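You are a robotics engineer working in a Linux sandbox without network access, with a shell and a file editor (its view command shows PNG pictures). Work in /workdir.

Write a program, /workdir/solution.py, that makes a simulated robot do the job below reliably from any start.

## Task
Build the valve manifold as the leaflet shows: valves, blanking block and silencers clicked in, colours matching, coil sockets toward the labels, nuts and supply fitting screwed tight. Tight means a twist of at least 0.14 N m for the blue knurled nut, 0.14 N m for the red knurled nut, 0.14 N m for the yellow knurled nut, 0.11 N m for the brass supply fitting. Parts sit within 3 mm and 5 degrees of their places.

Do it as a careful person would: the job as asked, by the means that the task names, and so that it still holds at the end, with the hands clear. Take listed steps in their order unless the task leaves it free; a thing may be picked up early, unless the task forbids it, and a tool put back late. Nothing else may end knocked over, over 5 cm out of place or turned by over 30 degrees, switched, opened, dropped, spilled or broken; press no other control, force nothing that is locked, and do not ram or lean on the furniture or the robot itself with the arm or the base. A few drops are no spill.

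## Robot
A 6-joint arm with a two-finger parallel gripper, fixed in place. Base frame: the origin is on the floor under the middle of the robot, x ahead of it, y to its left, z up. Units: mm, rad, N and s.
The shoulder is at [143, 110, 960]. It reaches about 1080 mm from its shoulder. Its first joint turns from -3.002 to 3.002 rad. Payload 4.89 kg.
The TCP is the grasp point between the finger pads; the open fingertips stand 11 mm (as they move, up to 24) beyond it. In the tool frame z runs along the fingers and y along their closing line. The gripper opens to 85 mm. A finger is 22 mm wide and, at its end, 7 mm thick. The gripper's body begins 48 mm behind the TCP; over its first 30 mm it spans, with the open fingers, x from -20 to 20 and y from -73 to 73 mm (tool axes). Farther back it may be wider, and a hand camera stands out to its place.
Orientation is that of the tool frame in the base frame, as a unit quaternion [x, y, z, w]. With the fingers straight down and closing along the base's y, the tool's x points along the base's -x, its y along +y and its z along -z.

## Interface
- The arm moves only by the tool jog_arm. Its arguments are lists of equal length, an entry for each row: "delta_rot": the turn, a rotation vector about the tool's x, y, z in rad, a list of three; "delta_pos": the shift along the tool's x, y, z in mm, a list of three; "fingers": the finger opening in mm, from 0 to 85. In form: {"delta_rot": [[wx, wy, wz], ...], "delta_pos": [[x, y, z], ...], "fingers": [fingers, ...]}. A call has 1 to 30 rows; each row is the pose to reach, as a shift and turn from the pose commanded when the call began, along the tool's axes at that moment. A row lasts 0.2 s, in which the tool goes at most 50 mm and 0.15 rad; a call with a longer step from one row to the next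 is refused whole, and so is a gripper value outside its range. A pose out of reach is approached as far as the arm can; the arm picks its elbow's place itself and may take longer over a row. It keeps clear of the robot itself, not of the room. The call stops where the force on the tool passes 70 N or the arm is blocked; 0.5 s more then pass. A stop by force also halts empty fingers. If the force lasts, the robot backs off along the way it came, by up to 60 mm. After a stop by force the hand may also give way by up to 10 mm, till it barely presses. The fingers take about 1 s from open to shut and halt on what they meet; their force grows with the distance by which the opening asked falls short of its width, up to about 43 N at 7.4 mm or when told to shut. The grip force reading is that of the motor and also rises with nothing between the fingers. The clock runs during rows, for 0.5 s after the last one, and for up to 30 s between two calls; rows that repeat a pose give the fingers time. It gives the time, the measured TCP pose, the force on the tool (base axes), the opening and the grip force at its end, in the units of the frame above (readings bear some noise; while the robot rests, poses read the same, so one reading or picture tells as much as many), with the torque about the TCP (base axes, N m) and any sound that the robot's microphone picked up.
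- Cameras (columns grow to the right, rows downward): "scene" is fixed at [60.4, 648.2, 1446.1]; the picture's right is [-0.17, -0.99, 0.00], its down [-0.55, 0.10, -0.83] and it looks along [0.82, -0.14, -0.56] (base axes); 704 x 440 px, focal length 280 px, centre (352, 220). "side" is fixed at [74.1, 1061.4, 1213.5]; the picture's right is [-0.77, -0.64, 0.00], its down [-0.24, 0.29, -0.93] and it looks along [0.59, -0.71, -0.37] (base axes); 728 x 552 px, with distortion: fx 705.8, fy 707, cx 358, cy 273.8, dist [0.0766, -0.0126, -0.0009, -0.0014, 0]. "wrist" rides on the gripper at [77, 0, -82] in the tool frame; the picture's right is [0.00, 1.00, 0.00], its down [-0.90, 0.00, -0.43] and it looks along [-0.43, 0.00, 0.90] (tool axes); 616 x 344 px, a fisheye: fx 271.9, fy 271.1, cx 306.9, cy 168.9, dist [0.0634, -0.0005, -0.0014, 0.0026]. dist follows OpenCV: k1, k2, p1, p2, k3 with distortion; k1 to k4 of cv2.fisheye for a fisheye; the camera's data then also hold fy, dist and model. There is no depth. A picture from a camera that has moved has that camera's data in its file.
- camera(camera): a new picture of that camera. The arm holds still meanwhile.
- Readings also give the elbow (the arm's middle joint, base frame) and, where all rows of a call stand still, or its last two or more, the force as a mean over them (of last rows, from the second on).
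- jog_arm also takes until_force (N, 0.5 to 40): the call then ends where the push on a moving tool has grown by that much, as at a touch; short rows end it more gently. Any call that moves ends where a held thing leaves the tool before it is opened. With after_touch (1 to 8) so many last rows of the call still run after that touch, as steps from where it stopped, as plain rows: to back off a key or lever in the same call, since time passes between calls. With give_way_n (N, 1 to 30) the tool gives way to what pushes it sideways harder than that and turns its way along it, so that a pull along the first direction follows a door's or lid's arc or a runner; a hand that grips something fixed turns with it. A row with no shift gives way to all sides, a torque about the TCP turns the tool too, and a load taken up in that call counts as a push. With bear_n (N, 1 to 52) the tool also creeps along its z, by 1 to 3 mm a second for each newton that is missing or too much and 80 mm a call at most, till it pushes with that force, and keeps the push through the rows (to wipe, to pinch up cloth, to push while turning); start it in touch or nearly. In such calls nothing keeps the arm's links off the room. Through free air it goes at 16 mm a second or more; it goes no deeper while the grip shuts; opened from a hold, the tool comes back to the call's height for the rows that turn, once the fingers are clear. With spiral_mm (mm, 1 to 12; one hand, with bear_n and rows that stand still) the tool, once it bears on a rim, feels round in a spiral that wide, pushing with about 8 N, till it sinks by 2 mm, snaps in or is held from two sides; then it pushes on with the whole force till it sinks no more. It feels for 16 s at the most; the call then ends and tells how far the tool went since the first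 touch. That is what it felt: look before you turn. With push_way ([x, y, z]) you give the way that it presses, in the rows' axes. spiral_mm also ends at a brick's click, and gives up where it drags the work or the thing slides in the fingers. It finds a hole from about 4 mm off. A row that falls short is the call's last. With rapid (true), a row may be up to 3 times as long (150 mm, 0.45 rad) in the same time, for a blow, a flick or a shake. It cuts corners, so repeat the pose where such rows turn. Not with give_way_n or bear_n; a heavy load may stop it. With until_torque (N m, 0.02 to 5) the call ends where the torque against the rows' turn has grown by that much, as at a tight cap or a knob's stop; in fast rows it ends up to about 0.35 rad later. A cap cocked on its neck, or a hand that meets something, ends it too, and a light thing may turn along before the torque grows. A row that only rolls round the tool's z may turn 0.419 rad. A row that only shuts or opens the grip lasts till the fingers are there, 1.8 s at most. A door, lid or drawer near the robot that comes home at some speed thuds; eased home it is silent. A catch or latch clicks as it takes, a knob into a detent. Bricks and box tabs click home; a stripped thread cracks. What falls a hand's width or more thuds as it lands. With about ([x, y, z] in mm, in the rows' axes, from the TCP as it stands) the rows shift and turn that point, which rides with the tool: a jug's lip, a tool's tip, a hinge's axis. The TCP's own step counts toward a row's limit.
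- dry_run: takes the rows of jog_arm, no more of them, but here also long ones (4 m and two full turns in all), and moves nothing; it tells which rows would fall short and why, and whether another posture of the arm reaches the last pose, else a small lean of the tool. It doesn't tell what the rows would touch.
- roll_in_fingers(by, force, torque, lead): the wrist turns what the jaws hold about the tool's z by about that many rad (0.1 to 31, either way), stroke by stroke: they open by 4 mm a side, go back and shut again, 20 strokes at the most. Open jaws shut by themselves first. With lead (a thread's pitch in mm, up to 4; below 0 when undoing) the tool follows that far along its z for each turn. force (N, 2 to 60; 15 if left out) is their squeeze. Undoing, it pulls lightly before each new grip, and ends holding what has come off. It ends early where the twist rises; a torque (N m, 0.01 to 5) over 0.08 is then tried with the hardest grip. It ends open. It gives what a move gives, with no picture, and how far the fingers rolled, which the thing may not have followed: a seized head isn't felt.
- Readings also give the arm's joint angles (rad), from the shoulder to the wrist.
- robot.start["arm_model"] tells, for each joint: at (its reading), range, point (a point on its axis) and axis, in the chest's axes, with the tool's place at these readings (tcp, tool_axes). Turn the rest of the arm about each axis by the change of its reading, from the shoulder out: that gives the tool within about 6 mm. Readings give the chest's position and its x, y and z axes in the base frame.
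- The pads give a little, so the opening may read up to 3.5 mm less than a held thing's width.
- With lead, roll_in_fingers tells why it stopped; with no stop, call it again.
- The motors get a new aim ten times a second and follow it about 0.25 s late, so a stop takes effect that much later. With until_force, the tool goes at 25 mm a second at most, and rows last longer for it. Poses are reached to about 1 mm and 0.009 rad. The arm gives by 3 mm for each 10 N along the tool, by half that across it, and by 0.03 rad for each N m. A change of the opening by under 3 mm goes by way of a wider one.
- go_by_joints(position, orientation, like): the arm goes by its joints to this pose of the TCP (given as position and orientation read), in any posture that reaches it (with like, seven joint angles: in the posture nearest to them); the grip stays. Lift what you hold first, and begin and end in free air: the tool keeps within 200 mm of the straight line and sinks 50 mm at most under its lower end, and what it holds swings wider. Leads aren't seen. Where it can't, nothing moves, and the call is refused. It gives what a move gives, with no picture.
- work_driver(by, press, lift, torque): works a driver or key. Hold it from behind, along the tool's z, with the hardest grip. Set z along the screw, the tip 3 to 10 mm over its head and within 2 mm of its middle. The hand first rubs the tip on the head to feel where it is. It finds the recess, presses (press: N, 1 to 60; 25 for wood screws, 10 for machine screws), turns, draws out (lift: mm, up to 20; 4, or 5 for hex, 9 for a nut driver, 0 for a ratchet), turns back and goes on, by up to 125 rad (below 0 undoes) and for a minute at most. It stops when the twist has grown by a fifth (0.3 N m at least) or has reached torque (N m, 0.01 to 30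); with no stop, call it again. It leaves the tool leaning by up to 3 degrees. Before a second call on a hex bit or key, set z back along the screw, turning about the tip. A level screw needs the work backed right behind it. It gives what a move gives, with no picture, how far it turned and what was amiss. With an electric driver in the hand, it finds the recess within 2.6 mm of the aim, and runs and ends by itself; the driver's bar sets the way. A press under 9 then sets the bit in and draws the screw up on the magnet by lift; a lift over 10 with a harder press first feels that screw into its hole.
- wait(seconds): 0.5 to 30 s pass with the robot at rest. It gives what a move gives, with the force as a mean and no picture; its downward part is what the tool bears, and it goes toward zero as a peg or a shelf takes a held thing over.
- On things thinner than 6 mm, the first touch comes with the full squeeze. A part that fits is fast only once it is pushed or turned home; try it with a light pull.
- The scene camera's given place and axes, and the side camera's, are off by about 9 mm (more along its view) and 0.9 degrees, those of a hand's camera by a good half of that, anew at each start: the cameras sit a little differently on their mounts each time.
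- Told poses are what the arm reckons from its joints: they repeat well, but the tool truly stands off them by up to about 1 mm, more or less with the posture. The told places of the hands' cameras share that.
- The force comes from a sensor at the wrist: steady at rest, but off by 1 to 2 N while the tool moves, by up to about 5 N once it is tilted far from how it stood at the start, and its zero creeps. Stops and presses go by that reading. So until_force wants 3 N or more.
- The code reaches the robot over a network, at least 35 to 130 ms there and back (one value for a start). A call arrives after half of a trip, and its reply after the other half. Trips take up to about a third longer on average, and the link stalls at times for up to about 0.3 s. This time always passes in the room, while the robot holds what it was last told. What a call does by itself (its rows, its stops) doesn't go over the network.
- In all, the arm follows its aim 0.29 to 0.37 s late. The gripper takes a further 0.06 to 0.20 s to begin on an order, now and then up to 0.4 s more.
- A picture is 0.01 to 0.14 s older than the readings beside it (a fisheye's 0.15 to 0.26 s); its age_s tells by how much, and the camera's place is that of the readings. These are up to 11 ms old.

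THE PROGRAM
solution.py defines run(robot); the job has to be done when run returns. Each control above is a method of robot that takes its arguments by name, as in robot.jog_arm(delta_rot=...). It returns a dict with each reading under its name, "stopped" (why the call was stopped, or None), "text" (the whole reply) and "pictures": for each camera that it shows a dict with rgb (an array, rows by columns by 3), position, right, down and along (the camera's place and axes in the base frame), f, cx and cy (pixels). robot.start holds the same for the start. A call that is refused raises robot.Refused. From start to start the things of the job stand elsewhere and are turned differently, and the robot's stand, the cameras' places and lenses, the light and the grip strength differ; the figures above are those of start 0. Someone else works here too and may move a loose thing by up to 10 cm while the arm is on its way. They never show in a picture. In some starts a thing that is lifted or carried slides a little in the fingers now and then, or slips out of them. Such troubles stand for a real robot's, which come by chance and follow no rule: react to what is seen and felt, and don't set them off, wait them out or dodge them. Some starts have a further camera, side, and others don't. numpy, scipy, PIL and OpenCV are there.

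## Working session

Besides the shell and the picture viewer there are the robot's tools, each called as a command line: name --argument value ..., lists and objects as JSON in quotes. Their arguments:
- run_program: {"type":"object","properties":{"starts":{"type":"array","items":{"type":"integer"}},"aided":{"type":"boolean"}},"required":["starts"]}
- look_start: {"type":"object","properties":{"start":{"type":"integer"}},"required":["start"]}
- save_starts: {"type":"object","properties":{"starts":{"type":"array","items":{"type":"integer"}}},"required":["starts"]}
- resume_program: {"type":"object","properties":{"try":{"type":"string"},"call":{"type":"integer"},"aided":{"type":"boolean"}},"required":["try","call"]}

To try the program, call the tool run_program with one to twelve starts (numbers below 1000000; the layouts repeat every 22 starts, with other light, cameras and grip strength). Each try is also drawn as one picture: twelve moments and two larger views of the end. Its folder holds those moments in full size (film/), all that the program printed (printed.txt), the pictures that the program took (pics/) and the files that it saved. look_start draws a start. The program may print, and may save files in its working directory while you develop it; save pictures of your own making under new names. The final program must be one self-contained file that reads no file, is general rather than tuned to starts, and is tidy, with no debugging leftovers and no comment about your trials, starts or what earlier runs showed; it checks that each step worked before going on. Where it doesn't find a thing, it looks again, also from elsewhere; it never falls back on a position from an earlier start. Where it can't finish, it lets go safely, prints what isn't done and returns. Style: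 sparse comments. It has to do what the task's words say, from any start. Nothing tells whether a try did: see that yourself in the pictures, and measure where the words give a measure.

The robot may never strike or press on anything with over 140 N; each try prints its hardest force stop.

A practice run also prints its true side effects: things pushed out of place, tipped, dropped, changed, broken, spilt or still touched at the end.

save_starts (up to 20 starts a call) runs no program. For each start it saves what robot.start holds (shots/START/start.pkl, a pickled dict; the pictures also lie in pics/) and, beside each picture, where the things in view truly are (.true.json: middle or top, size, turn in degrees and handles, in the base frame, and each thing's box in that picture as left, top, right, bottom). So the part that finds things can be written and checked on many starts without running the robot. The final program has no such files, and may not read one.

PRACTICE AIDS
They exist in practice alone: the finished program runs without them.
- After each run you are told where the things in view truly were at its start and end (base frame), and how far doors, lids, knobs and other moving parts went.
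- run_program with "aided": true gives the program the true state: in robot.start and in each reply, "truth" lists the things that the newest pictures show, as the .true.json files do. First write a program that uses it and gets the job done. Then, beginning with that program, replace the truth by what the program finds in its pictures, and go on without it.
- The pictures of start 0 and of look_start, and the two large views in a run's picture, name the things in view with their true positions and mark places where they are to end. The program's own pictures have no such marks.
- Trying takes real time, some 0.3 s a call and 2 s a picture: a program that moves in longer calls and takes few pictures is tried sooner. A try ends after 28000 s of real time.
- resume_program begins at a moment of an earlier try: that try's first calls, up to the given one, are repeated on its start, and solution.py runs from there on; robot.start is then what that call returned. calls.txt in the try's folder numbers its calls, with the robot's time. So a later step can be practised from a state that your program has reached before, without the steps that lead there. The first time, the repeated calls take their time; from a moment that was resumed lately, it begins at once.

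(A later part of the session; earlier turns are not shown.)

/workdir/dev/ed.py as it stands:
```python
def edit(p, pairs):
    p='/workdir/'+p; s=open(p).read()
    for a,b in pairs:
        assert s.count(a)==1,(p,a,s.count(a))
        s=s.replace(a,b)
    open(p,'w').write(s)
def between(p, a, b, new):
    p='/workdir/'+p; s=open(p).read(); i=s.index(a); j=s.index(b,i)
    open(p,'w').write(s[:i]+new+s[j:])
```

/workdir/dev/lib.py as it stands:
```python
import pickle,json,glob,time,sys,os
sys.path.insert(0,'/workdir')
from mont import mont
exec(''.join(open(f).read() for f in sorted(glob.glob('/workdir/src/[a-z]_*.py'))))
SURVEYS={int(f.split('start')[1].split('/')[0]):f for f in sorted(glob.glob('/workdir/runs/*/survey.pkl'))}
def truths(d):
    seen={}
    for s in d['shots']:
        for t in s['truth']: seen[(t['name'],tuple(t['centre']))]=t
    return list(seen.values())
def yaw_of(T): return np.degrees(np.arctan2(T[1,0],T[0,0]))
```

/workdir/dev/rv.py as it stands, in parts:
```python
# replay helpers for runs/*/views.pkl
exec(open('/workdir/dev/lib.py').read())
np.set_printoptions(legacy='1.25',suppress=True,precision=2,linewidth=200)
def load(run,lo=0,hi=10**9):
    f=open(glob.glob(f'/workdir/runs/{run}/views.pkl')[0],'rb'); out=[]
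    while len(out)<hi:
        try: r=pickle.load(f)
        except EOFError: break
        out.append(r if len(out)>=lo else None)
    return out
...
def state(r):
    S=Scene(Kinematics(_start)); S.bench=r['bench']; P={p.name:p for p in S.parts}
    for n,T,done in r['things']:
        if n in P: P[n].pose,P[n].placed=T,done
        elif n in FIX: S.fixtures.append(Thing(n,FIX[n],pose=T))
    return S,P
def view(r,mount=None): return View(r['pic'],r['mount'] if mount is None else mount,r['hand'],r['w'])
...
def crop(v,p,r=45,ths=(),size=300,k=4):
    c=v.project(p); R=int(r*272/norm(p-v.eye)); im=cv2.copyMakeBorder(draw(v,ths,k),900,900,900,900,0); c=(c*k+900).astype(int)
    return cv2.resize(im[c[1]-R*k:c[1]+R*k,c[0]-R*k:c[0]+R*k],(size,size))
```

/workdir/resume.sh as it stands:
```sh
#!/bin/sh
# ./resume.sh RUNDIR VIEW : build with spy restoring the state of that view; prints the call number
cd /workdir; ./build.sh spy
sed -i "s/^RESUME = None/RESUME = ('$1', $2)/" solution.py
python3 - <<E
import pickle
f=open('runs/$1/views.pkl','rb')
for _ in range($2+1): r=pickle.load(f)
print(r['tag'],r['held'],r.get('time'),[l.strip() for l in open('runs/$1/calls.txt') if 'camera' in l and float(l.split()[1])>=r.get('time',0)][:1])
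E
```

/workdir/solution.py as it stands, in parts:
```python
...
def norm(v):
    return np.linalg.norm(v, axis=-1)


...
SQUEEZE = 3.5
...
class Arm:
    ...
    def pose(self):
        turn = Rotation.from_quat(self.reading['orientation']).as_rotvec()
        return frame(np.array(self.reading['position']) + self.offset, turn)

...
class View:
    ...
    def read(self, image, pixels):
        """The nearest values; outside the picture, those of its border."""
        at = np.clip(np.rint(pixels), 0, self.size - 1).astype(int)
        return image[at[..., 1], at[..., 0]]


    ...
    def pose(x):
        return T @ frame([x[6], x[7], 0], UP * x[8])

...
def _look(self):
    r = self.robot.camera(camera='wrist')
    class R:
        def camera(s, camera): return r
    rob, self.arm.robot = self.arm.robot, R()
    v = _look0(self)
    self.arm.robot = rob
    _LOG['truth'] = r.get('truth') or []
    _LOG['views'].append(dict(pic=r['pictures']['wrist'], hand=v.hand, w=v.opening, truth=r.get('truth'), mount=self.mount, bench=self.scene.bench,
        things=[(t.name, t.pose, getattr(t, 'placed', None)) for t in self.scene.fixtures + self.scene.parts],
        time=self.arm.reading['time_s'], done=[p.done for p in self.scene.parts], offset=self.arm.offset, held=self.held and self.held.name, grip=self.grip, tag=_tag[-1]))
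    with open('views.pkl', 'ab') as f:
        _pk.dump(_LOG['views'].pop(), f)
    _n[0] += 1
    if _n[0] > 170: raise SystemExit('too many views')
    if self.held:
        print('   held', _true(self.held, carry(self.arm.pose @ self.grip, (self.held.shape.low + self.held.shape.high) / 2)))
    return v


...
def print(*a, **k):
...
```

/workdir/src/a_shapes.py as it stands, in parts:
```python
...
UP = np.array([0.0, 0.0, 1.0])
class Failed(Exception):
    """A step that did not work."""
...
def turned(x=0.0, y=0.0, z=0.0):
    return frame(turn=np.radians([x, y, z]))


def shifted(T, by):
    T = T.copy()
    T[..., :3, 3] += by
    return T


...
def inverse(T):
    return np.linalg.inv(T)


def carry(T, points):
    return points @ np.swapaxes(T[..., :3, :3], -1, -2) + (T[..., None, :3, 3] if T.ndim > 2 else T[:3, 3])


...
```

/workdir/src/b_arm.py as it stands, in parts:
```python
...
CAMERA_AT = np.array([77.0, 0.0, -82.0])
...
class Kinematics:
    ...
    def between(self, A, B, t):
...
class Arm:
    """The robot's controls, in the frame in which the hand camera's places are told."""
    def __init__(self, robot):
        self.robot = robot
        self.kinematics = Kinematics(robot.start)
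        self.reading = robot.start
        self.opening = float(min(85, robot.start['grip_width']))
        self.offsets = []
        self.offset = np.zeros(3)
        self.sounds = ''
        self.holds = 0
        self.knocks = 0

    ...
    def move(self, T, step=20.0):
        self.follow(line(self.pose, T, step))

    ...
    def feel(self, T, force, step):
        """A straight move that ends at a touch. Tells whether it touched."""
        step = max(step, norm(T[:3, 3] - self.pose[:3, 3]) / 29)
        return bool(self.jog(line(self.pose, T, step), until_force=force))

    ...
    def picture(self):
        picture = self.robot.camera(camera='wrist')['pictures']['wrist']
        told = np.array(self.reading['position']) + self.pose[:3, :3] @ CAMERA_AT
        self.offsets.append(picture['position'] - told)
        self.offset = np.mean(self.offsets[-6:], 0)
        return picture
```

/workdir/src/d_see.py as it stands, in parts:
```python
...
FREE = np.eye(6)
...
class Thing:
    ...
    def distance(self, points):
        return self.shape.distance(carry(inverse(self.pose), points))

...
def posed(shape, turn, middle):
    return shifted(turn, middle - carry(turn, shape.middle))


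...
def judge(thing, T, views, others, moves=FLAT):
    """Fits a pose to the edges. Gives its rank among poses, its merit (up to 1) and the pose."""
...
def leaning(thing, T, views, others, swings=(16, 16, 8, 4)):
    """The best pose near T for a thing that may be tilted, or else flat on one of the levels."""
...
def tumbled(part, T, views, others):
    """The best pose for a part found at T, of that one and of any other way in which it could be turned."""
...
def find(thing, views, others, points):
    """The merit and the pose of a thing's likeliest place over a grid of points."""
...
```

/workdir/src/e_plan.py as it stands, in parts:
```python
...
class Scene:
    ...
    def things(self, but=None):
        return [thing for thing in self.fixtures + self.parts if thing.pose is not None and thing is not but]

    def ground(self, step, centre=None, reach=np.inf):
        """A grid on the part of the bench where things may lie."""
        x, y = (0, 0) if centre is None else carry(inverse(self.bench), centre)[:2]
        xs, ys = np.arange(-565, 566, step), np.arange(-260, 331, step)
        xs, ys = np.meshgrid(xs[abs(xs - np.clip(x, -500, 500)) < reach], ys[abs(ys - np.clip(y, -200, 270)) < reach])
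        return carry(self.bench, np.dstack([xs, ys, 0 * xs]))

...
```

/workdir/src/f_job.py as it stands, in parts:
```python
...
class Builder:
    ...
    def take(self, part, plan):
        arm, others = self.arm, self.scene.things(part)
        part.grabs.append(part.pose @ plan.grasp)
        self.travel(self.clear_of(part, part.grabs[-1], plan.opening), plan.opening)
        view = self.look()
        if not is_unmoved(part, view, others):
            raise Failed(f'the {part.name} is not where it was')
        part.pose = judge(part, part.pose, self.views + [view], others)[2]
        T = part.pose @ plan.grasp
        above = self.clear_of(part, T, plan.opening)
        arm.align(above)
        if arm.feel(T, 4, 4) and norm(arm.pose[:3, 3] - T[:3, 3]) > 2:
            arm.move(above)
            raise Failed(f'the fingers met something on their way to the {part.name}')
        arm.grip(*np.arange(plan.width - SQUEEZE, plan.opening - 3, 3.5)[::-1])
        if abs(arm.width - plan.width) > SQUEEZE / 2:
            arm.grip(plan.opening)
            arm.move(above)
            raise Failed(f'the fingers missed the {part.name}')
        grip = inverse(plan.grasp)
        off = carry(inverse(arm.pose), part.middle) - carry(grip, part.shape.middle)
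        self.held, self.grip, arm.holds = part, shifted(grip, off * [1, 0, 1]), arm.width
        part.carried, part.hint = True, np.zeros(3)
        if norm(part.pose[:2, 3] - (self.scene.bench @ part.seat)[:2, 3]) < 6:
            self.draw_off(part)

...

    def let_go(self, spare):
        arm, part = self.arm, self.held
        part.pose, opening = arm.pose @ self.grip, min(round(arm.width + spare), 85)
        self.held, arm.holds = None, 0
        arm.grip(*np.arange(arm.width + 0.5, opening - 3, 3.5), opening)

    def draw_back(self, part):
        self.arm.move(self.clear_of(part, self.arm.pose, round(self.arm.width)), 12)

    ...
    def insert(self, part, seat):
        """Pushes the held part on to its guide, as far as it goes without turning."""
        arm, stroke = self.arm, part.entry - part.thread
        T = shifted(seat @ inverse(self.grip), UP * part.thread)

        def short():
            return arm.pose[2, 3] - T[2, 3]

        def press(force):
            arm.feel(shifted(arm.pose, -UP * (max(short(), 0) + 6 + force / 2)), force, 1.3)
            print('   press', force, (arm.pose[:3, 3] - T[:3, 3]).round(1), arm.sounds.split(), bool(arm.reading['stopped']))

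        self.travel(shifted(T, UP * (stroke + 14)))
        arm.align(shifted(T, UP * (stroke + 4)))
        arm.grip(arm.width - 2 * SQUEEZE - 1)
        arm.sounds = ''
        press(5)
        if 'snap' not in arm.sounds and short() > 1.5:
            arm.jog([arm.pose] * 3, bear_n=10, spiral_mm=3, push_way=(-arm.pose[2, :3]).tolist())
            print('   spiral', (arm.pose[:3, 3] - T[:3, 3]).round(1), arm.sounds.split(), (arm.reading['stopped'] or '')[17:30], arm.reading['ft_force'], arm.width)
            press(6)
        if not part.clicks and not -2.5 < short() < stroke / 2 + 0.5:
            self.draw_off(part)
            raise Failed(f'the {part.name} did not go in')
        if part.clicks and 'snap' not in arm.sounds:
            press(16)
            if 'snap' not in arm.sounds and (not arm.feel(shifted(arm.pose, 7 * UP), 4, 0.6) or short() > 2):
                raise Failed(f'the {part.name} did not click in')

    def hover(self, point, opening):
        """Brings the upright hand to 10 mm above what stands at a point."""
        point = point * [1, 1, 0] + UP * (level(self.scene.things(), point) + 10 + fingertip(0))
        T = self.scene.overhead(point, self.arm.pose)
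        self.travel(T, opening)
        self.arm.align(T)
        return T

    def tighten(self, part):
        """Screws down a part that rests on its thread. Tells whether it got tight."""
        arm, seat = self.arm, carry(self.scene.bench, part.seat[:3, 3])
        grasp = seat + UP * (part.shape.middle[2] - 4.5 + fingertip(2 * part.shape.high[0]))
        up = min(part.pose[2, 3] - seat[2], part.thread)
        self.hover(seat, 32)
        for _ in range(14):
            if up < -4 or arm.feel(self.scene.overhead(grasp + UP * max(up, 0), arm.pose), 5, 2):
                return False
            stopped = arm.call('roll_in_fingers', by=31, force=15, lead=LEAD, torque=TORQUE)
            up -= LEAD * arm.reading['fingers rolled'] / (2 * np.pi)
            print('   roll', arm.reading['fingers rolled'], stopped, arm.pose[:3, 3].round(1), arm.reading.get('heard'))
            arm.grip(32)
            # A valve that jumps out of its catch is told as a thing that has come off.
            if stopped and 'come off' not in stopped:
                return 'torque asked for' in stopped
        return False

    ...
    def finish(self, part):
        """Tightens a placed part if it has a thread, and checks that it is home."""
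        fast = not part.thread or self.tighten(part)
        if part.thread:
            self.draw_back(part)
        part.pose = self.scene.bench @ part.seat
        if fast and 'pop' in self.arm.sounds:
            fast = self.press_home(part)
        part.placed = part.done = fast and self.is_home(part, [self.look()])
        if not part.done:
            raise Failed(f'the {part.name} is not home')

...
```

```bash
cd /workdir && export OMP_NUM_THREADS=1 OPENBLAS_NUM_THREADS=1 && grep -h "home coil" runs/0*/log.txt; grep -h -B1 -A0 "took" runs/03*/log.txt runs/027*/log.txt | grep took | awk '{print $NF}' | sort -n | uniq -c | tr '\n' ';'; echo; python3 - <<'EOF'
exec(open('/workdir/dev/rv.py').read())
R=load('033_start28')
for i,r in enumerate(R):
    if i<66: continue
    c=[t for t in r['truth'] if 'solenoid' in t['name'] and norm(t['centre']-[802,357,816])<10]
    v=[t for t in r['truth'] if 'blue air' in t['name']]
    if c and (i<72 or 97<i<106): print(i,r['tag'],c[0]['centre'],c[0]['yaw'],c[0]['tilt'],v and (v[0]['yaw'],v[0]['tilt']))
ims=[]
for i in (72,73,74,75,76,77,78,81):
    r=R[i]; v=view(r); ims.append(crop(v,np.array([805,117,757.]),45,(),300))
cv2.imwrite('/workdir/v/a.png',np.vstack([np.hstack(ims[:4]),np.hstack(ims[4:])]))
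EOF
python3 - <<'EOF'
import sys; sys.path.insert(0,'/workdir/dev')
from ed import *
edit('src/f_job.py',[("""        if abs(arm.width - plan.width) > SQUEEZE / 2:
""","""        if abs(arm.width - plan.width) > SQUEEZE / 2:
            print('   width', arm.width, arm.reading['finger_force'], arm.reading['ft_force'], (arm.pose[:3, 3] - T[:3, 3]).round(1))
""")])
EOF
./resume.sh 033_start26 59; sed -i 's/_n\[0\] > 170/_n[0] > 6/' solution.py
```

```text
   home coil for the blue valve -0.2 []
   home coil for the blue valve -0.0 []
   home coil for the yellow valve -0.0 []
   home coil for the yellow valve -0.3 []
   home coil for the blue valve 0.4 []
   home coil for the yellow valve 0.2 []
   home coil for the yellow valve -7.2 []
      3 10.0;      2 10.1;      9 14.7;     30 14.8;     15 14.9;      2 15.0;      3 15.2;      1 15.6;     10 21.1;      9 21.2;     16 21.3;      5 21.4;      3 21.5;     28 21.6;      7 21.7;      9 21.8;      1 21.9;     19 22.0;     14 22.1;     87 23.9;     81 24.0;     47 24.1;     17 24.2;      1 26.4;      1 28.8;      1 39.9;      2 40.0;      1 40.1;      2 40.3;      2 63.9;      4 64.0;      3 64.1;
1818 solution.py
inspect None 747.0 ['278 747.1 s camera']Traceback (most recent call last):
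  File "<stdin>", line 5, in <module>
TypeError: unsupported operand type(s) for -: 'list' and 'list'
```

View /workdir/v/a.png

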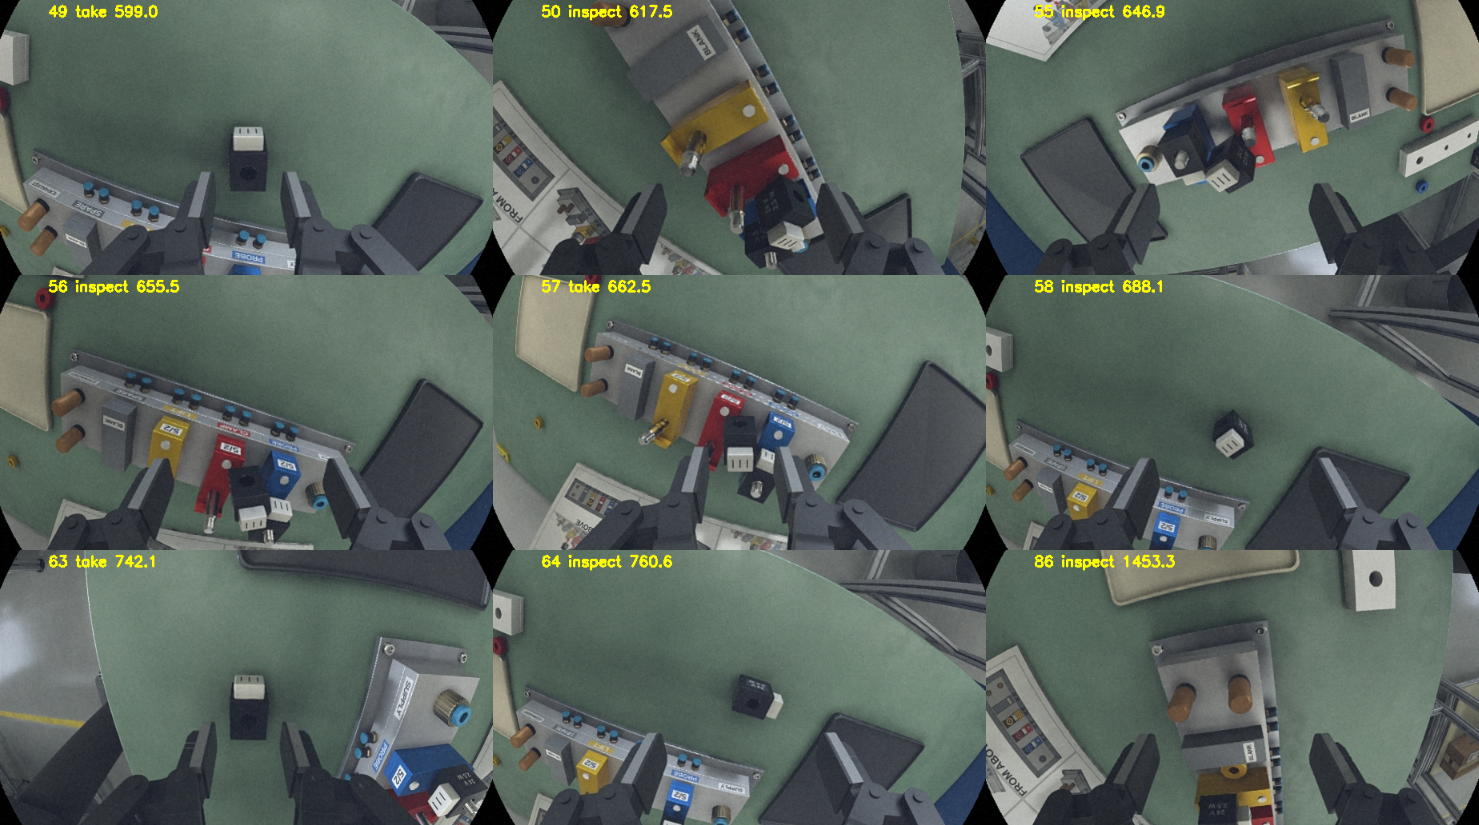

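```bash
cd /workdir && export OMP_NUM_THREADS=1 OPENBLAS_NUM_THREADS=1 && python3 - <<'EOF'
exec(open('/workdir/dev/rv.py').read())
R=load('033_start28')
for i,r in enumerate(R):
    if i<66: continue
    c=[t for t in r['truth'] if 'solenoid' in t['name'] and norm(np.array(t['centre'])-[802,357,816])<10]
    v=[t for t in r['truth'] if 'blue air' in t['name']]
    if c and (i<72 or 97<i<106): print(i,r['tag'],c[0]['centre'],c[0]['yaw'],c[0]['tilt'],v and (v[0]['yaw'],v[0]['tilt']))
ims=[]
for i in (72,73,74,75,76,77,78,81):
    r=R[i]; v=view(r); ims.append(crop(v,np.array([805,117,757.]),45,(),300))
cv2.imwrite('/workdir/v/b.png',np.vstack([np.hstack(ims[:4]),np.hstack(ims[4:])]))
EOF
```

```text
67 finish [802.0, 357.0, 816.0] -90.0 0 (-90.0, 0)
68 inspect [802.0, 357.0, 816.0] -90.0 0 (-90.0, 0)
69 inspect [802.0, 357.0, 816.0] -90.0 0 (-90.0, 0)
70 take [802.0, 357.0, 816.0] -90.0 0 (-90.0, 0)
71 finish [802.0, 357.0, 816.0] -90.0 0 (-90.0, 0)
98 inspect [802.0, 357.0, 816.0] -90.0 0 (-90.0, 0)
99 inspect [802.0, 357.0, 816.0] -90.0 0 (-90.0, 0)
100 take [802.0, 357.0, 816.0] -90.0 0 (-90.0, 0)
101 finish [802.0, 358.0, 816.0] -96.0 0 (-91.0, 0)
102 inspect [802.0, 358.0, 816.0] -96.0 0 (-91.0, 0)
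103 inspect [802.0, 358.0, 816.0] -96.0 0 (-91.0, 0)
104 take [802.0, 358.0, 816.0] -96.0 0 (-91.0, 0)
105 finish [802.0, 358.0, 816.0] -96.0 0 (-91.0, 0)
```

View /workdir/v/b.png

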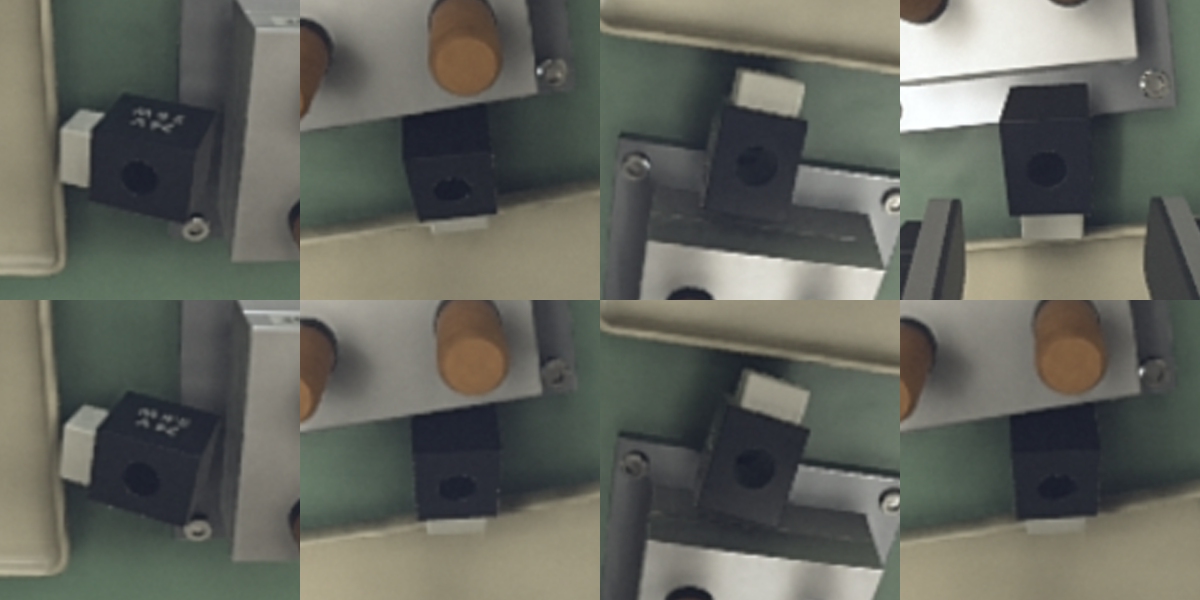

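resume_program --try "033_start26" --call 278 --aided true

```text
start 26: the program crashed; ended at 798 s after 27 calls; force stops 0; side effects: none; picture: runs/034_start26/film.png
truly, at the start (base frame, mm): black solenoid coil middle [963.0, 244.0, 754.0], turned -20.0 degrees; black solenoid coil middle [722.0, 144.0, 754.0], turned -143.0 degrees; black solenoid coil middle [781.0, -67.0, 758.0], turned -37.0 degrees; blue air valve middle [651.0, 250.0, 772.0], turned -41.0 degrees; blue knurled nut middle [652.0, 112.0, 746.0], turned -160.0 degrees; red air valve middle [743.0, 360.0, 772.0], turned 21.0 degrees; red knurled nut middle [613.0, -48.0, 746.0], turned 113.0 degrees; yellow air valve middle [648.0, 478.0, 772.0], turned -98.0 degrees; yellow knurled nut middle [750.0, 268.0, 746.0], turned 89.0 degrees; grey blanking block middle [673.0, 374.0, 749.0], turned -142.0 degrees; bronze silencer middle [1003.0, -65.0, 761.0], turned 62.0 degrees; bronze silencer middle [958.0, -85.0, 761.0], turned 128.0 degrees; brass supply fitting middle [636.0, 58.0, 754.0], turned 3.0 degrees; white fitting block middle [705.0, -5.0, 749.0], turned -90.0 degrees; cream coil tray middle [827.0, -80.0, 745.0], turned -95.0 degrees
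truly, at the end (base frame, mm): black solenoid coil middle [852.0, 307.0, 816.0], turned -90.0 degrees; black solenoid coil middle [852.0, 259.0, 816.0], turned -90.0 degrees; black solenoid coil middle [852.0, 211.0, 816.0], turned -90.0 degrees; blue air valve middle [845.0, 307.0, 808.0], turned -90.0 degrees; blue knurled nut middle [653.0, 114.0, 746.0], turned -160.0 degrees; red air valve middle [845.0, 259.0, 808.0], turned -90.0 degrees; red knurled nut middle [613.0, -48.0, 746.0], turned 113.0 degrees; yellow air valve middle [845.0, 211.0, 808.0], turned -91.0 degrees; yellow knurled nut middle [750.0, 268.0, 746.0], turned 89.0 degrees; grey blanking block middle [845.0, 163.0, 785.0], turned -90.0 degrees; bronze silencer middle [865.0, 113.0, 785.0], turned 75.0 degrees; bronze silencer middle [825.0, 113.0, 785.0], turned 135.0 degrees; brass supply fitting middle [845.0, 359.0, 783.0], turned 20.0 degrees; white fitting block middle [705.0, -5.0, 749.0], turned -90.0 degrees; cream coil tray middle [827.0, -80.0, 745.0], turned -95.0 degrees; black valve tray middle [800.0, 515.0, 745.0], turned -90.0 degrees
v3 Trying again: the fingers missed the blue nut.
v6 Trying again: the fingers missed the blue nut.
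too many views
```

```bash
cd /workdir && export OMP_NUM_THREADS=1 OPENBLAS_NUM_THREADS=1 && cat runs/034_start26/log.txt | cut -c1-200; python3 - <<'EOF'
exec(open('/workdir/dev/rv.py').read())
R=load('033_start26',55,70)
for i in range(55,70): print(i,R[i]['tag'],R[i]['w'],end='; ')
ims=[view(R[i]).rgb[...,::-1] for i in (56,57,60,63)]
cv2.imwrite('/workdir/v/b.png',np.vstack([np.hstack(ims[:2]),np.hstack(ims[2:])]))
EOF
```

```text
[v2 t757] blue nut: [650.7 112.3 748.2] yaw 0.0 tilt 0.0 TRUE-est [ 1.3 -0.3 -0.1] yaw -160.0 tilt 0 cpu 1.1
   fit ('tilt 0', ([-0.,  0., 29.]), 22.0, 36.0, ([856., 307., 830.]), 'tilt 0', []) cpu 0.7
   hover 0.76 0.92 0.4
   width 19.2 0.5 [0.3, 0.2, 1.8] [ 0.2 -0.1  0.1]
Trying again: the fingers missed the blue nut.
[v5 t782] blue nut: [650.7 113.8 748.2] yaw 0.0 tilt 0.0 TRUE-est [ 1.3  0.2 -0.1] yaw -160.0 tilt 0 cpu 1.0
   fit ('tilt 0', ([-0.,  0., 29.]), 22.0, 36.0, ([856., 307., 830.]), 'tilt 0', []) cpu 0.2
   hover 0.74 0.90 0.7
   width 18.4 0.4 [0.5, 0.1, 1.2] [0.4 0.3 0.1]
Trying again: the fingers missed the blue nut.
55 inspect 85.1; 56 take 38.4; 57 finish 34.0; 58 inspect 85.1; 59 inspect 85.1; 60 take 36.9; 61 inspect 85.1; 62 inspect 85.1; 63 take 36.5; 64 inspect 85.1; 65 inspect 85.1; 66 take 35.5; 67 inspect 85.1; 68 inspect 85.1; 69 take 35.9; 
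```

View /workdir/v/b.png

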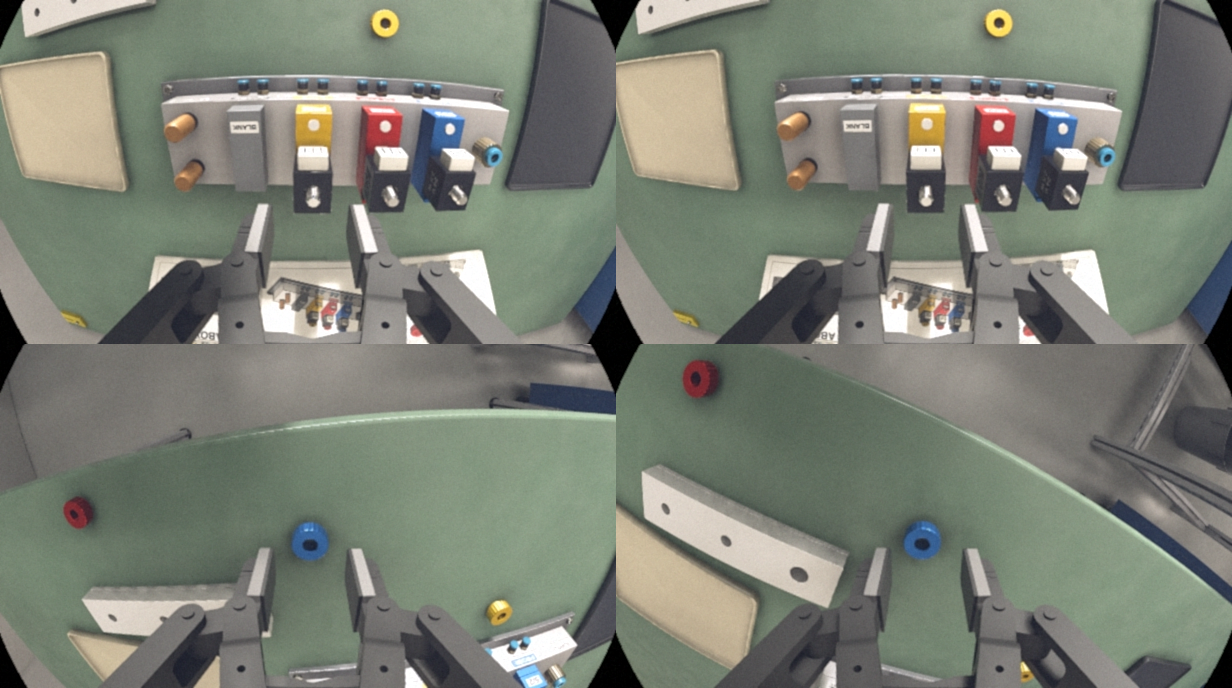

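```bash
cd /workdir && export OMP_NUM_THREADS=1 OPENBLAS_NUM_THREADS=1 && python3 - <<'EOF'
exec(open('/workdir/dev/rv.py').read())
for run in ('033_start26','033_start24','033_start25','033_start28','033_start33','027_start4','027_start41'):
    R=load(run,0,62)
    print(run,'mount',R[20]['mount'][:3].round(1),'f',R[20]['pic']['f'],R[20]['pic']['rgb'].shape,'offsets',[R[i]['offset'].round(1).tolist() for i in (0,5,12,30,45,60)])
    for i in (20,): 
        r=R[i]; v=view(r); print('   told cam in tool',(inverse(r['hand'])@v.told)[:3].round(2).tolist())
EOF
grep -E "press|roll|home|guide" runs/033_start26/log.txt | cut -c1-100 | head -40
```

```text
033_start26 mount [ -0.9  -2.5 -20.1] f 271.9 (344, 616, 3) offsets [[-0.9, -3.6, -7.1], [-0.3, -3.1, -6.9], [0.4, 2.1, -7.0], [0.5, 0.5, -7.0], [0.6, 0.2, -6.8], [1.0, -0.3, -7.0]]
   told cam in tool [[-0.0, -0.9, -0.43, 76.36], [1.0, -0.0, -0.0, 0.56], [0.0, -0.43, 0.9, -82.1]]
033_start24 mount [-0.   3.5  4.6] f 271.9 (344, 616, 3) offsets [[1.2, -0.5, 0.4], [1.3, -0.4, 0.3], [1.3, -0.2, 0.2], [1.3, -0.2, 0.2], [1.3, -0.3, 0.2], [1.3, -0.2, 0.2]]
   told cam in tool [[-0.0, -0.9, -0.43, 76.92], [1.0, -0.0, 0.0, 0.06], [-0.0, -0.43, 0.9, -82.13]]
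033_start25 mount [2.9 0.4 1.5] f 271.9 (344, 616, 3) offsets [[0.0, 1.3, 0.1], [0.1, 1.2, 0.2], [0.1, 1.2, 0.1], [0.0, 1.3, 0.2], [0.1, 1.3, 0.2], [0.1, 1.3, 0.3]]
   told cam in tool [[0.0, -0.9, -0.43, 76.91], [1.0, 0.0, -0.0, 0.27], [0.0, -0.43, 0.9, -81.83]]
033_start28 mount [-6.7  1.4  1.4] f 271.9 (344, 616, 3) offsets [[0.1, 0.8, -0.1], [0.2, 0.8, -0.1], [0.2, 0.9, 0.0], [0.3, 0.9, 0.1], [0.2, 0.8, -0.0], [0.2, 0.8, 0.0]]
   told cam in tool [[-0.0, -0.9, -0.43, 76.78], [1.0, -0.0, -0.0, -0.16], [-0.0, -0.43, 0.9, -81.81]]
033_start33 mount [ 1.8  2.5 -2.2] f 271.9 (344, 616, 3) offsets [[0.6, 0.6, 0.1], [0.7, 0.6, 0.1], [0.7, 0.6, -0.0], [0.8, 0.3, 0.0], [0.7, 0.4, 0.0], [0.6, 0.5, 0.0]]
   told cam in tool [[-0.0, -0.9, -0.43, 76.84], [1.0, -0.0, 0.0, 0.01], [-0.0, -0.43, 0.9, -81.98]]
027_start4 mount [ 2.2  1.3 -0.6] f 271.9 (344, 616, 3) offsets [[-1.1, -0.8, 0.5], [-1.0, -0.9, 0.4], [-1.0, -0.6, 0.4], [-1.0, -0.8, 0.4], [-0.9, -0.9, 0.3], [-1.0, -0.9, 0.3]]
   told cam in tool [[0.0, -0.9, -0.43, 77.24], [1.0, 0.0, 0.0, -0.18], [-0.0, -0.43, 0.9, -82.04]]
027_start41 mount [6.8 0.  2.1] f 271.9 (344, 616, 3) offsets [[-0.9, 0.4, 0.0], [-0.7, 0.3, -0.1], [-0.7, 0.5, -0.0], [-0.5, 0.5, -0.0], [-0.5, 0.3, 0.0], [-0.6, 0.4, -0.0]]
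   told cam in tool [[-0.0, -0.9, -0.43, 76.99], [1.0, -0.0, -0.0, 0.17], [-0.0, -0.43, 0.9, -82.04]]
   press 5 [-0.1  0.3  0.2] [] True
   roll 18.326 None [845.5 359.4 805.3] None
   roll 6.65 the twist at the wrist rose to the torque asked for [845.  359.4 804.6] None
   guide supply fitting 1 [-1.17  0.59  0.43]
   press 5 [ 1.3 -0.1  1.3] [] True
   press 16 [ 1.5 -0.4  0.2] ['snap'] True
   guide blue valve 1 [0.56 0.57 0.11]
   press 5 [-0.9  0.5  6.9] [] True
   press 6 [ 1.6 -0.2 -0.1] ['snap'] True
   guide red valve 1 [-0.04  0.6   0.09]
   press 5 [ 0.9 -0.2  5.9] [] True
   press 6 [0.  0.7 0.2] ['snap'] True
   guide yellow valve 1 [0.28 0.61 0.04]
   press 5 [ 0.9  0.8 -0. ] ['snap'] True
   guide blanking block 1 [ 0.03  0.66 -0.01]
   press 5 [ 0.   0.3 -0.1] ['snap'] True
   guide rear silencer 1 [-0.6   0.55  0.54]
   press 5 [-0.2  0.4  0.1] ['snap'] True
   guide front silencer 1 [-0.16  0.55  0.59]
   press 5 [ 0.1  0.3 25.5] [] True
   press 6 [-0.4  0.6  0.4] [] True
   guide coil for the blue valve 1 [-1.5   0.61  0.53]
   press 5 [0.3 0.5 0.2] [] True
   guide coil for the red valve 1 [-1.98  0.45  0.56]
   press 5 [-0.2  0.8 25.7] [] True
   press 6 [-1.   0.5  0.4] ['pop', 'snap'] True
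   home coil for the yellow valve -7.2 []
Trying again: the coil for the yellow valve is not home.
   guide coil for the yellow valve 2 [-0.73  0.58  0.6 ]
   press 5 [ 0.1  0.7 25.4] [] True
   press 6 [ 0.1  1.1 -0.6] [] True
   guide coil for the yellow valve 1 [-0.39  0.53  0.6 ]
```

```bash
cd /workdir && export OMP_NUM_THREADS=1 OPENBLAS_NUM_THREADS=1 && python3 - <<'EOF'
import sys; sys.path.insert(0,'/workdir/dev')
from ed import *
edit('src/b_arm.py',[("        self.offsets = []\n","        self.sightings = []\n"),
("""        picture = self.robot.camera(camera='wrist')['pictures']['wrist']
        told = np.array(self.reading['position']) + self.pose[:3, :3] @ CAMERA_AT
        self.offsets.append(picture['position'] - told)
        self.offset = np.mean(self.offsets[-6:], 0)
        return picture
""","""        \"\"\"Takes a picture. Its told place is the camera's place in the hand, plus the frames' offset.\"\"\"
        picture = self.robot.camera(camera='wrist')['pictures']['wrist']
        self.sightings.append((self.pose[:3, :3], picture['position'] - np.array(self.reading['position'])))
        turns, leads = map(np.array, zip(*self.sightings))
        terms = np.vstack([np.c_[turn, np.eye(3)] for turn in turns] + [np.eye(6)[3:] / 2])
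        in_hand = np.linalg.lstsq(terms, np.r_[leads.ravel(), 0, 0, 0], rcond=None)[0][:3]
        self.offset = (leads - turns @ in_hand)[-6:].mean(0)
        return picture
""")])
between('src/f_job.py',"        if norm(part.pose[:2, 3] - (self.scene.bench @ part.seat)[:2, 3]) < 6:","    def let_go(",'''        if norm(part.pose[:2, 3] - (self.scene.bench @ part.seat)[:2, 3]) < 6 and self.holds_fast():
            self.let_go(10)
            part.placed = True
            self.draw_back(part)
            raise Failed(f'the {part.name} is already fast')

    def holds_fast(self):
        """Draws the held part gently upward. If it does not follow, the hand goes back."""
        T = self.arm.pose
        fast = self.arm.feel(shifted(T, 8 * UP), 4, 0.5)
        if fast:
            self.arm.move(T, 2)
        return fast

''')
between('src/f_job.py',"        if not part.clicks and not -2.5 < short()","    def hover(self",'''        if part.clicks and 'snap' not in arm.sounds:
            press(16)
        seated = 'snap' in arm.sounds if part.clicks else -2.5 < short() < stroke / 2 + 0.5
        if not seated and not self.holds_fast():
            raise Failed(f'the {part.name} did not go in')

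''')
edit('src/f_job.py',[("grasp + UP * max(up, 0)","grasp + UP * max(up, 2)"),
("        if fast and 'pop' in self.arm.sounds:","        if fast and part.thread and 'pop' in self.arm.sounds:")])
EOF
./build.sh; python3 - <<'EOF'
exec(open('/workdir/dev/rv.py').read())
# replay the offset estimate
for run in ('033_start26','033_start24','033_start33','031_start18','027_start4'):
    R=load(run); A=Arm.__new__(Arm); A.sightings=[]; A.offset=np.zeros(3); out=[]
    for i,r in enumerate(R):
        class Rb:
            def camera(s,camera): return dict(pictures=dict(wrist=r['pic']))
        A.robot=Rb(); A.reading=dict(position=r['hand'][:3,3]-r['offset'],orientation=Rotation.from_matrix(r['hand'][:3,:3]).as_quat()); A.picture()
        if i in (0,5,11,14,30,45,60): out.append((A.offset.round(1).tolist()))
    print(run,out,'old',r['offset'].round(1))
R=load('033_start28',72,84)
for ids in ((72,73),(72,73,74),(76,77,78),(80,81,82)):
    S,P=state(R[ids[-1]]); p=P['coil for the yellow valve']; V=[view(R[i]) for i in ids]; o=S.things(p)
    t=[t for t in R[ids[0]]['truth'] if 'solenoid' in t['name'] and t['tilt']>10][0]
    m,T=find(p,V,o,S.ground(4,p.middle,150)); d=lambda T:(carry(T,p.shape.middle).round(1),np.degrees(np.arctan2(T[1,0],T[0,0])).round(),T[:3,2].round(2))
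    print(ids,t['centre'],t['yaw'],t['tilt'],'find',round(m,2),d(T),np.round(judge(p,T,V,o,FREE)[:2],3))
    r,m,T2=tumbled(p,T,V,o); print('   tumbled',round(r,3),round(m,2),d(T2))
    for s in (20,-20):
        G=posed(p.shape,turned(z=t['yaw'])@turned(x=s),np.array([805,117,759.])); r,m,T3=leaning(p,G,V,o,(8,4)); print('   true',s,round(r,3),round(m,2),d(T3),min(x.distance(carry(T3,p.shape.edge)).min() for x in o).round(1))
EOF
```

```text
1706 solution.py
033_start26 [[-0.0, -0.0, -0.0], [-0.9, -0.3, -0.0], [-1.0, -0.2, -0.0], [-1.0, -0.2, 0.0], [-1.0, -0.2, -0.0], [-1.0, -0.3, 0.2], [-1.1, -0.3, 0.2]] old [ 0.  -1.5 -7. ]
033_start24 [[-0.0, -0.0, -0.0], [1.2, -0.4, -0.0], [1.2, -0.2, -0.0], [1.3, -0.3, -0.0], [1.2, -0.2, 0.5], [1.2, -0.3, 0.5], [1.3, -0.3, 0.4]] old [ 1.3 -0.1  0. ]
033_start33 [[0.0, -0.0, -0.0], [0.7, 0.5, 0.0], [0.7, 0.5, -0.0], [0.8, 0.5, -0.1], [0.8, 0.4, 0.4], [0.7, 0.5, 0.4], [0.6, 0.6, 0.4]] old [0.8 0.4 0.1]
031_start18 [[-0.0, -0.0, 0.0], [-0.6, 0.9, 0.0], [-0.7, 1.0, -0.1], [-0.9, 1.0, -0.1], [-0.7, 1.1, 0.6], [-0.8, 1.0, 0.6], [-0.8, 0.9, 0.7]] old [-1.1  1.2 -0.1]
027_start4 [[0.0, 0.0, 0.0], [-0.8, -0.7, 0.0], [-1.2, -0.7, -0.0], [-1.1, -0.7, -0.0], [-1.1, -0.8, 0.1], [-1.0, -0.9, 0.2], [-1.1, -0.9, 0.4]] old [-1.  -0.8  0.3]
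(72, 73) [804.0, 113.0, 757.0] -3.0 20 find 0.34 (array([805.5, 116.2, 756.6]), 127.0, array([ 0.98, -0.09, -0.2 ])) [0.12 0.36]
   tumbled 0.117 0.35 (array([805.2, 116.1, 756.6]), 128.0, array([ 0.98, -0.07, -0.2 ]))
   true 20 0.136 0.47 (array([805.2, 117.8, 758.8]), -3.0, array([-0.04, -0.33,  0.94])) 0.3
   true -20 0.061 0.2 (array([806.4, 116.2, 755. ]), -18.0, array([ 0.27, -0.02,  0.96])) -2.8
(72, 73, 74) [804.0, 113.0, 757.0] -3.0 20 find 0.33 (array([805.3, 117.5, 760.5]), 99.0, array([ 0.99, -0.1 , -0.11])) [0.16 0.33]
   tumbled 0.153 0.32 (array([805.3, 117.4, 760.5]), 99.0, array([ 0.99, -0.1 , -0.11]))
   true 20 0.186 0.45 (array([804.1, 118.7, 759.4]), -1.0, array([ 0.06, -0.42,  0.91])) -0.3
   true -20 0.124 0.32 (array([804.8, 113.9, 752. ]), -2.0, array([-0.03,  0.01,  1.  ])) -2.6
(76, 77, 78) [804.0, 113.0, 757.0] -8.0 19 find 0.27 (array([805.7, 114.9, 754. ]), -8.0, array([0., 0., 1.])) [0.22 0.48]
   tumbled 0.129 0.33 (array([805.8, 117.5, 761.3]), -59.0, array([-0.96,  0.07,  0.26]))
   true 20 0.193 0.49 (array([805.9, 118.2, 758.6]), -8.0, array([-0.01, -0.32,  0.95])) 0.2
   true -20 0.176 0.45 (array([805.8, 117.9, 758.1]), -8.0, array([-0.01, -0.29,  0.96])) -0.1
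(80, 81, 82) [804.0, 113.0, 757.0] -8.0 19 find 0.29 (array([806.4, 117.7, 760.3]), -48.0, array([-0.93,  0.03,  0.36])) [0.16 0.34]
   tumbled 0.132 0.29 (array([806.1, 117.6, 760.3]), -49.0, array([-0.93,  0.04,  0.36]))
   true 20 0.188 0.48 (array([805.7, 118.1, 758.5]), -8.0, array([-0.01, -0.31,  0.95])) -0.0
   true -20 0.131 0.3 (array([805.4, 114.8, 754.1]), -8.0, array([0., 0., 1.])) -2.1
```

save_starts --starts '[26,100,101,102,103,104,105,106,107,108,109,110,111,112,113,114,115,116,117,118]'

```text
shots/26: start.pkl, pics/000_scene.true.json, pics/000_wrist.true.json, pics/000_side.true.json
shots/100: start.pkl, pics/000_scene.true.json, pics/000_wrist.true.json, pics/000_side.true.json
shots/101: start.pkl, pics/000_scene.true.json, pics/000_wrist.true.json, pics/000_side.true.json
shots/102: start.pkl, pics/000_scene.true.json, pics/000_wrist.true.json, pics/000_side.true.json
shots/103: start.pkl, pics/000_scene.true.json, pics/000_wrist.true.json, pics/000_side.true.json
shots/104: start.pkl, pics/000_scene.true.json, pics/000_wrist.true.json, pics/000_side.true.json
shots/105: start.pkl, pics/000_scene.true.json, pics/000_wrist.true.json, pics/000_side.true.json
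shots/106: start.pkl, pics/000_scene.true.json, pics/000_wrist.true.json, pics/000_side.true.json
shots/107: start.pkl, pics/000_scene.true.json, pics/000_wrist.true.json, pics/000_side.true.json
shots/108: start.pkl, pics/000_scene.true.json, pics/000_wrist.true.json, pics/000_side.true.json
shots/109: start.pkl, pics/000_scene.true.json, pics/000_wrist.true.json, pics/000_side.true.json
shots/110: start.pkl, pics/000_scene.true.json, pics/000_wrist.true.json, pics/000_side.true.json
shots/111: start.pkl, pics/000_scene.true.json, pics/000_wrist.true.json, pics/000_side.true.json
shots/112: start.pkl, pics/000_scene.true.json, pics/000_wrist.true.json, pics/000_side.true.json
shots/113: start.pkl, pics/000_scene.true.json, pics/000_wrist.true.json, pics/000_side.true.json
shots/114: start.pkl, pics/000_scene.true.json, pics/000_wrist.true.json, pics/000_side.true.json
shots/115: start.pkl, pics/000_scene.true.json, pics/000_wrist.true.json, pics/000_side.true.json
shots/116: start.pkl, pics/000_scene.true.json, pics/000_wrist.true.json, pics/000_side.true.json
shots/117: start.pkl, pics/000_scene.true.json, pics/000_wrist.true.json, pics/000_side.true.json
shots/118: start.pkl, pics/000_scene.true.json, pics/000_wrist.true.json, pics/000_side.true.json
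```

```bash
cd /workdir && python3 - <<'EOF'
import pickle,glob,numpy as np
from scipy.spatial.transform import Rotation
np.set_printoptions(precision=2,suppress=True,linewidth=200)
s=pickle.load(open('shots/26/start.pkl','rb'))
print({k:(v if k not in('pictures','arm_model','text') else '...') for k,v in s.items()}); print(s['text'][:700]); print({k:v for k,v in s['pictures']['wrist'].items() if k!='rgb'})
for f in sorted(glob.glob('shots/*/start.pkl'),key=lambda f:int(f.split('/')[1])):
    s=pickle.load(open(f,'rb')); p=s['pictures']['wrist']; R=Rotation.from_quat(s['orientation']).as_matrix()
    if int(f.split('/')[1])>20: print(f.split('/')[1],R.T@(np.array(p['position'])-s['position']),R.T@np.array(p['along']),p['f'],p['rgb'].shape,p.get('model'),list(s['pictures']))
EOF
```

```text
{'stopped': None, 'text': '...', 'time_s': 0.0, 'position': [560.5, -5.8, 1055.2], 'orientation': [0.001, 1.0, 0.0, 0.0], 'ft_force': [0.0, 0.0, 0.0], 'ft_torque': [0.0, 0.0, 0.0], 'grip_width': 85.1, 'finger_force': 0.1, 'joint angles': [-0.283, 0.0, 0.0, 1.796, 1.796, 1.571, -0.281], 'elbow': [62.1, 6.8, 1385.1], 'chest position': [-0.0, 0.0, 960.0], 'chest axes': [[1.0, 0.0, 0.0], [0.0, 1.0, 0.0], [0.0, 0.0, 1.0]], 'pictures': '...', 'arm_model': '...'}
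time_s: 0.0
position: [560.5, -5.8, 1055.2]
orientation: [0.001, 1.0, 0.0, 0.0]
ft_force: [0.0, 0.0, 0.0]
ft_torque: [0.0, 0.0, 0.0]
grip_width: 85.1
finger_force: 0.1
joint angles: [-0.283, 0.0, 0.0, 1.796, 1.796, 1.571, -0.281]
elbow: [62.1, 6.8, 1385.1]
chest position: [-0.0, 0.0, 960.0]
chest axes: [[1.0, 0.0, 0.0], [0.0, 1.0, 0.0], [0.0, 0.0, 1.0]]
{'position': array([ 486.1,   -6. , 1130.2]), 'right': array([ 0.,  1., -0.]), 'down': array([ 0.9 , -0.  ,  0.43]), 'along': array([ 0.43, -0.  , -0.9 ]), 'f': 271.9, 'cx': 306.9, 'cy': 168.9, 'fy': 271.1, 'dist': array([ 0.06, -0.  , -0.  ,  0.  ]), 'model': 'fisheye', 'age_s': 0.175}
21 [ 76.5   1.  -81.9] [-0.43 -0.    0.9 ] 271.9 (344, 616, 3) fisheye ['scene', 'wrist', 'side']
26 [ 74.4   -0.35 -75.  ] [-0.43  0.    0.9 ] 271.9 (344, 616, 3) fisheye ['scene', 'wrist', 'side']
100 [ 77.74  -0.54 -82.06] [-0.43 -0.    0.9 ] 271.9 (344, 616, 3) fisheye ['scene', 'wrist', 'side']
101 [ 75.8   0.2 -82. ] [-0.43  0.    0.9 ] 271.9 (344, 616, 3) fisheye ['scene', 'wrist', 'side']
102 [ 77.   -1.2 -82.2] [-0.43  0.    0.9 ] 271.9 (344, 616, 3) fisheye ['scene', 'wrist', 'side']
103 [ 75.8   -0.55 -82.4 ] [-0.43 -0.    0.9 ] 271.9 (344, 616, 3) fisheye ['scene', 'wrist', 'side']
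104 [ 77.94   0.   -82.16] [-0.43 -0.    0.9 ] 271.9 (344, 616, 3) fisheye ['scene', 'wrist', 'side']
105 [ 77.3   -0.95 -82.1 ] [-0.43 -0.    0.9 ] 271.9 (344, 616, 3) fisheye ['scene', 'wrist', 'side']
106 [ 77.4   1.  -82.2] [-0.43 -0.    0.9 ] 271.9 (344, 616, 3) fisheye ['scene', 'wrist', 'side']
107 [ 77.5   0.6 -82.1] [-0.43 -0.    0.9 ] 271.9 (344, 616, 3) fisheye ['scene', 'wrist', 'side']
108 [ 77.5   -0.46 -82.3 ] [-0.43  0.    0.9 ] 271.9 (344, 616, 3) fisheye ['scene', 'wrist', 'side']
109 [ 77.3   -1.27 -82.21] [-0.43 -0.    0.9 ] 271.9 (344, 616, 3) fisheye ['scene', 'wrist', 'side']
110 [ 76.2    0.55 -82.1 ] [-0.43  0.    0.9 ] 271.9 (344, 616, 3) fisheye ['scene', 'wrist', 'side']
111 [ 75.9   1.1 -82.5] [-0.43 -0.    0.9 ] 271.9 (344, 616, 3) fisheye ['scene', 'wrist', 'side']
112 [ 76.2  -0.7 -82.1] [-0.43  0.    0.9 ] 271.9 (344, 616, 3) fisheye ['scene', 'wrist', 'side']
113 [ 77.24   0.29 -81.76] [-0.43  0.    0.9 ] 271.9 (344, 616, 3) fisheye ['scene', 'wrist', 'side']
114 [ 77.74   0.04 -82.16] [-0.43 -0.    0.9 ] 271.9 (344, 616, 3) fisheye ['scene', 'wrist', 'side']
115 [ 75.84   0.4  -78.75] [-0.43 -0.    0.9 ] 271.9 (344, 616, 3) fisheye ['scene', 'wrist', 'side']
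116 [ 77.5   -0.04 -82.1 ] [-0.43  0.    0.9 ] 271.9 (344, 616, 3) fisheye ['scene', 'wrist', 'side']
117 [ 76.14   0.4  -82.15] [-0.43  0.    0.9 ] 271.9 (344, 616, 3) fisheye ['scene', 'wrist', 'side']
118 [ 77.4   -0.83 -82.3 ] [-0.43  0.    0.9 ] 271.9 (344, 616, 3) fisheye ['scene', 'wrist', 'side']
```

```bash
cd /workdir && export OMP_NUM_THREADS=1 OPENBLAS_NUM_THREADS=1 && python3 - <<'EOF'
exec(open('/workdir/dev/rv.py').read())
for run in ('033_start26','033_start24','033_start33','031_start18','027_start4','031_start14'):
    R=load(run); T=np.array([r['hand'][:3,:3] for r in R]); L=np.array([r['pic']['position']-(r['hand'][:3,3]-r['offset']) for r in R])
    up=T[:,2,2]<-.999; T,L=T[up],L[up]; C=np.array([view(r).told[:3,:3] for r,u in zip(R,up) if u])
    rel=Rotation.from_matrix(T.swapaxes(1,2)@C); m=rel.mean(); dev=(m.inv()*rel).as_rotvec()
    def f(T):
        A=np.vstack([np.c_[t,np.eye(3)] for t in T]+[np.eye(6)[5:]*10]); x=np.linalg.lstsq(A,np.r_[L.ravel(),0],rcond=None)[0]
        return x.round(2),(L-T@x[:3]-x[3:]).std(0).round(2)
    print(run,up.sum(),'fixed c resid',(L-T@CAMERA_AT).std(0).round(2),'free',*f(T),'by cam axes',f(C)[1],'rel dev mrad',(dev.std(0)*1e3).round(1))
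EOF
```

```text
033_start26 103 fixed c resid [1.97 2.36 0.18] free [ 73.54  -0.01 -75.05  -1.02  -0.24   0.  ] [0.16 0.16 0.18] by cam axes [0.14 0.14 0.17] rel dev mrad [0.9 1.  0.8]
033_start24 69 fixed c resid [0.14 0.19 0.17] free [ 76.91   0.06 -82.21   1.24  -0.25   0.  ] [0.14 0.17 0.17] by cam axes [0.13 0.15 0.18] rel dev mrad [1.1 0.8 0.8]
033_start33 82 fixed c resid [0.16 0.19 0.15] free [ 76.9   -0.02 -82.01   0.69   0.52   0.  ] [0.15 0.17 0.15] by cam axes [0.14 0.15 0.15] rel dev mrad [1.1 1.  0.9]
031_start18 92 fixed c resid [0.35 0.34 0.17] free [ 77.49  -0.01 -81.93  -0.82   0.96   0.  ] [0.18 0.18 0.17] by cam axes [0.16 0.17 0.16] rel dev mrad [1.  0.8 0.8]
027_start4 81 fixed c resid [0.19 0.2  0.16] free [ 76.88   0.02 -82.29  -1.1   -0.8    0.  ] [0.18 0.18 0.16] by cam axes [0.15 0.17 0.18] rel dev mrad [0.9 0.9 0.8]
031_start14 82 fixed c resid [0.18 0.16 0.14] free [ 76.9    0.03 -82.25  -0.77   1.1    0.  ] [0.17 0.16 0.14] by cam axes [0.15 0.15 0.14] rel dev mrad [1.  1.  0.9]
```

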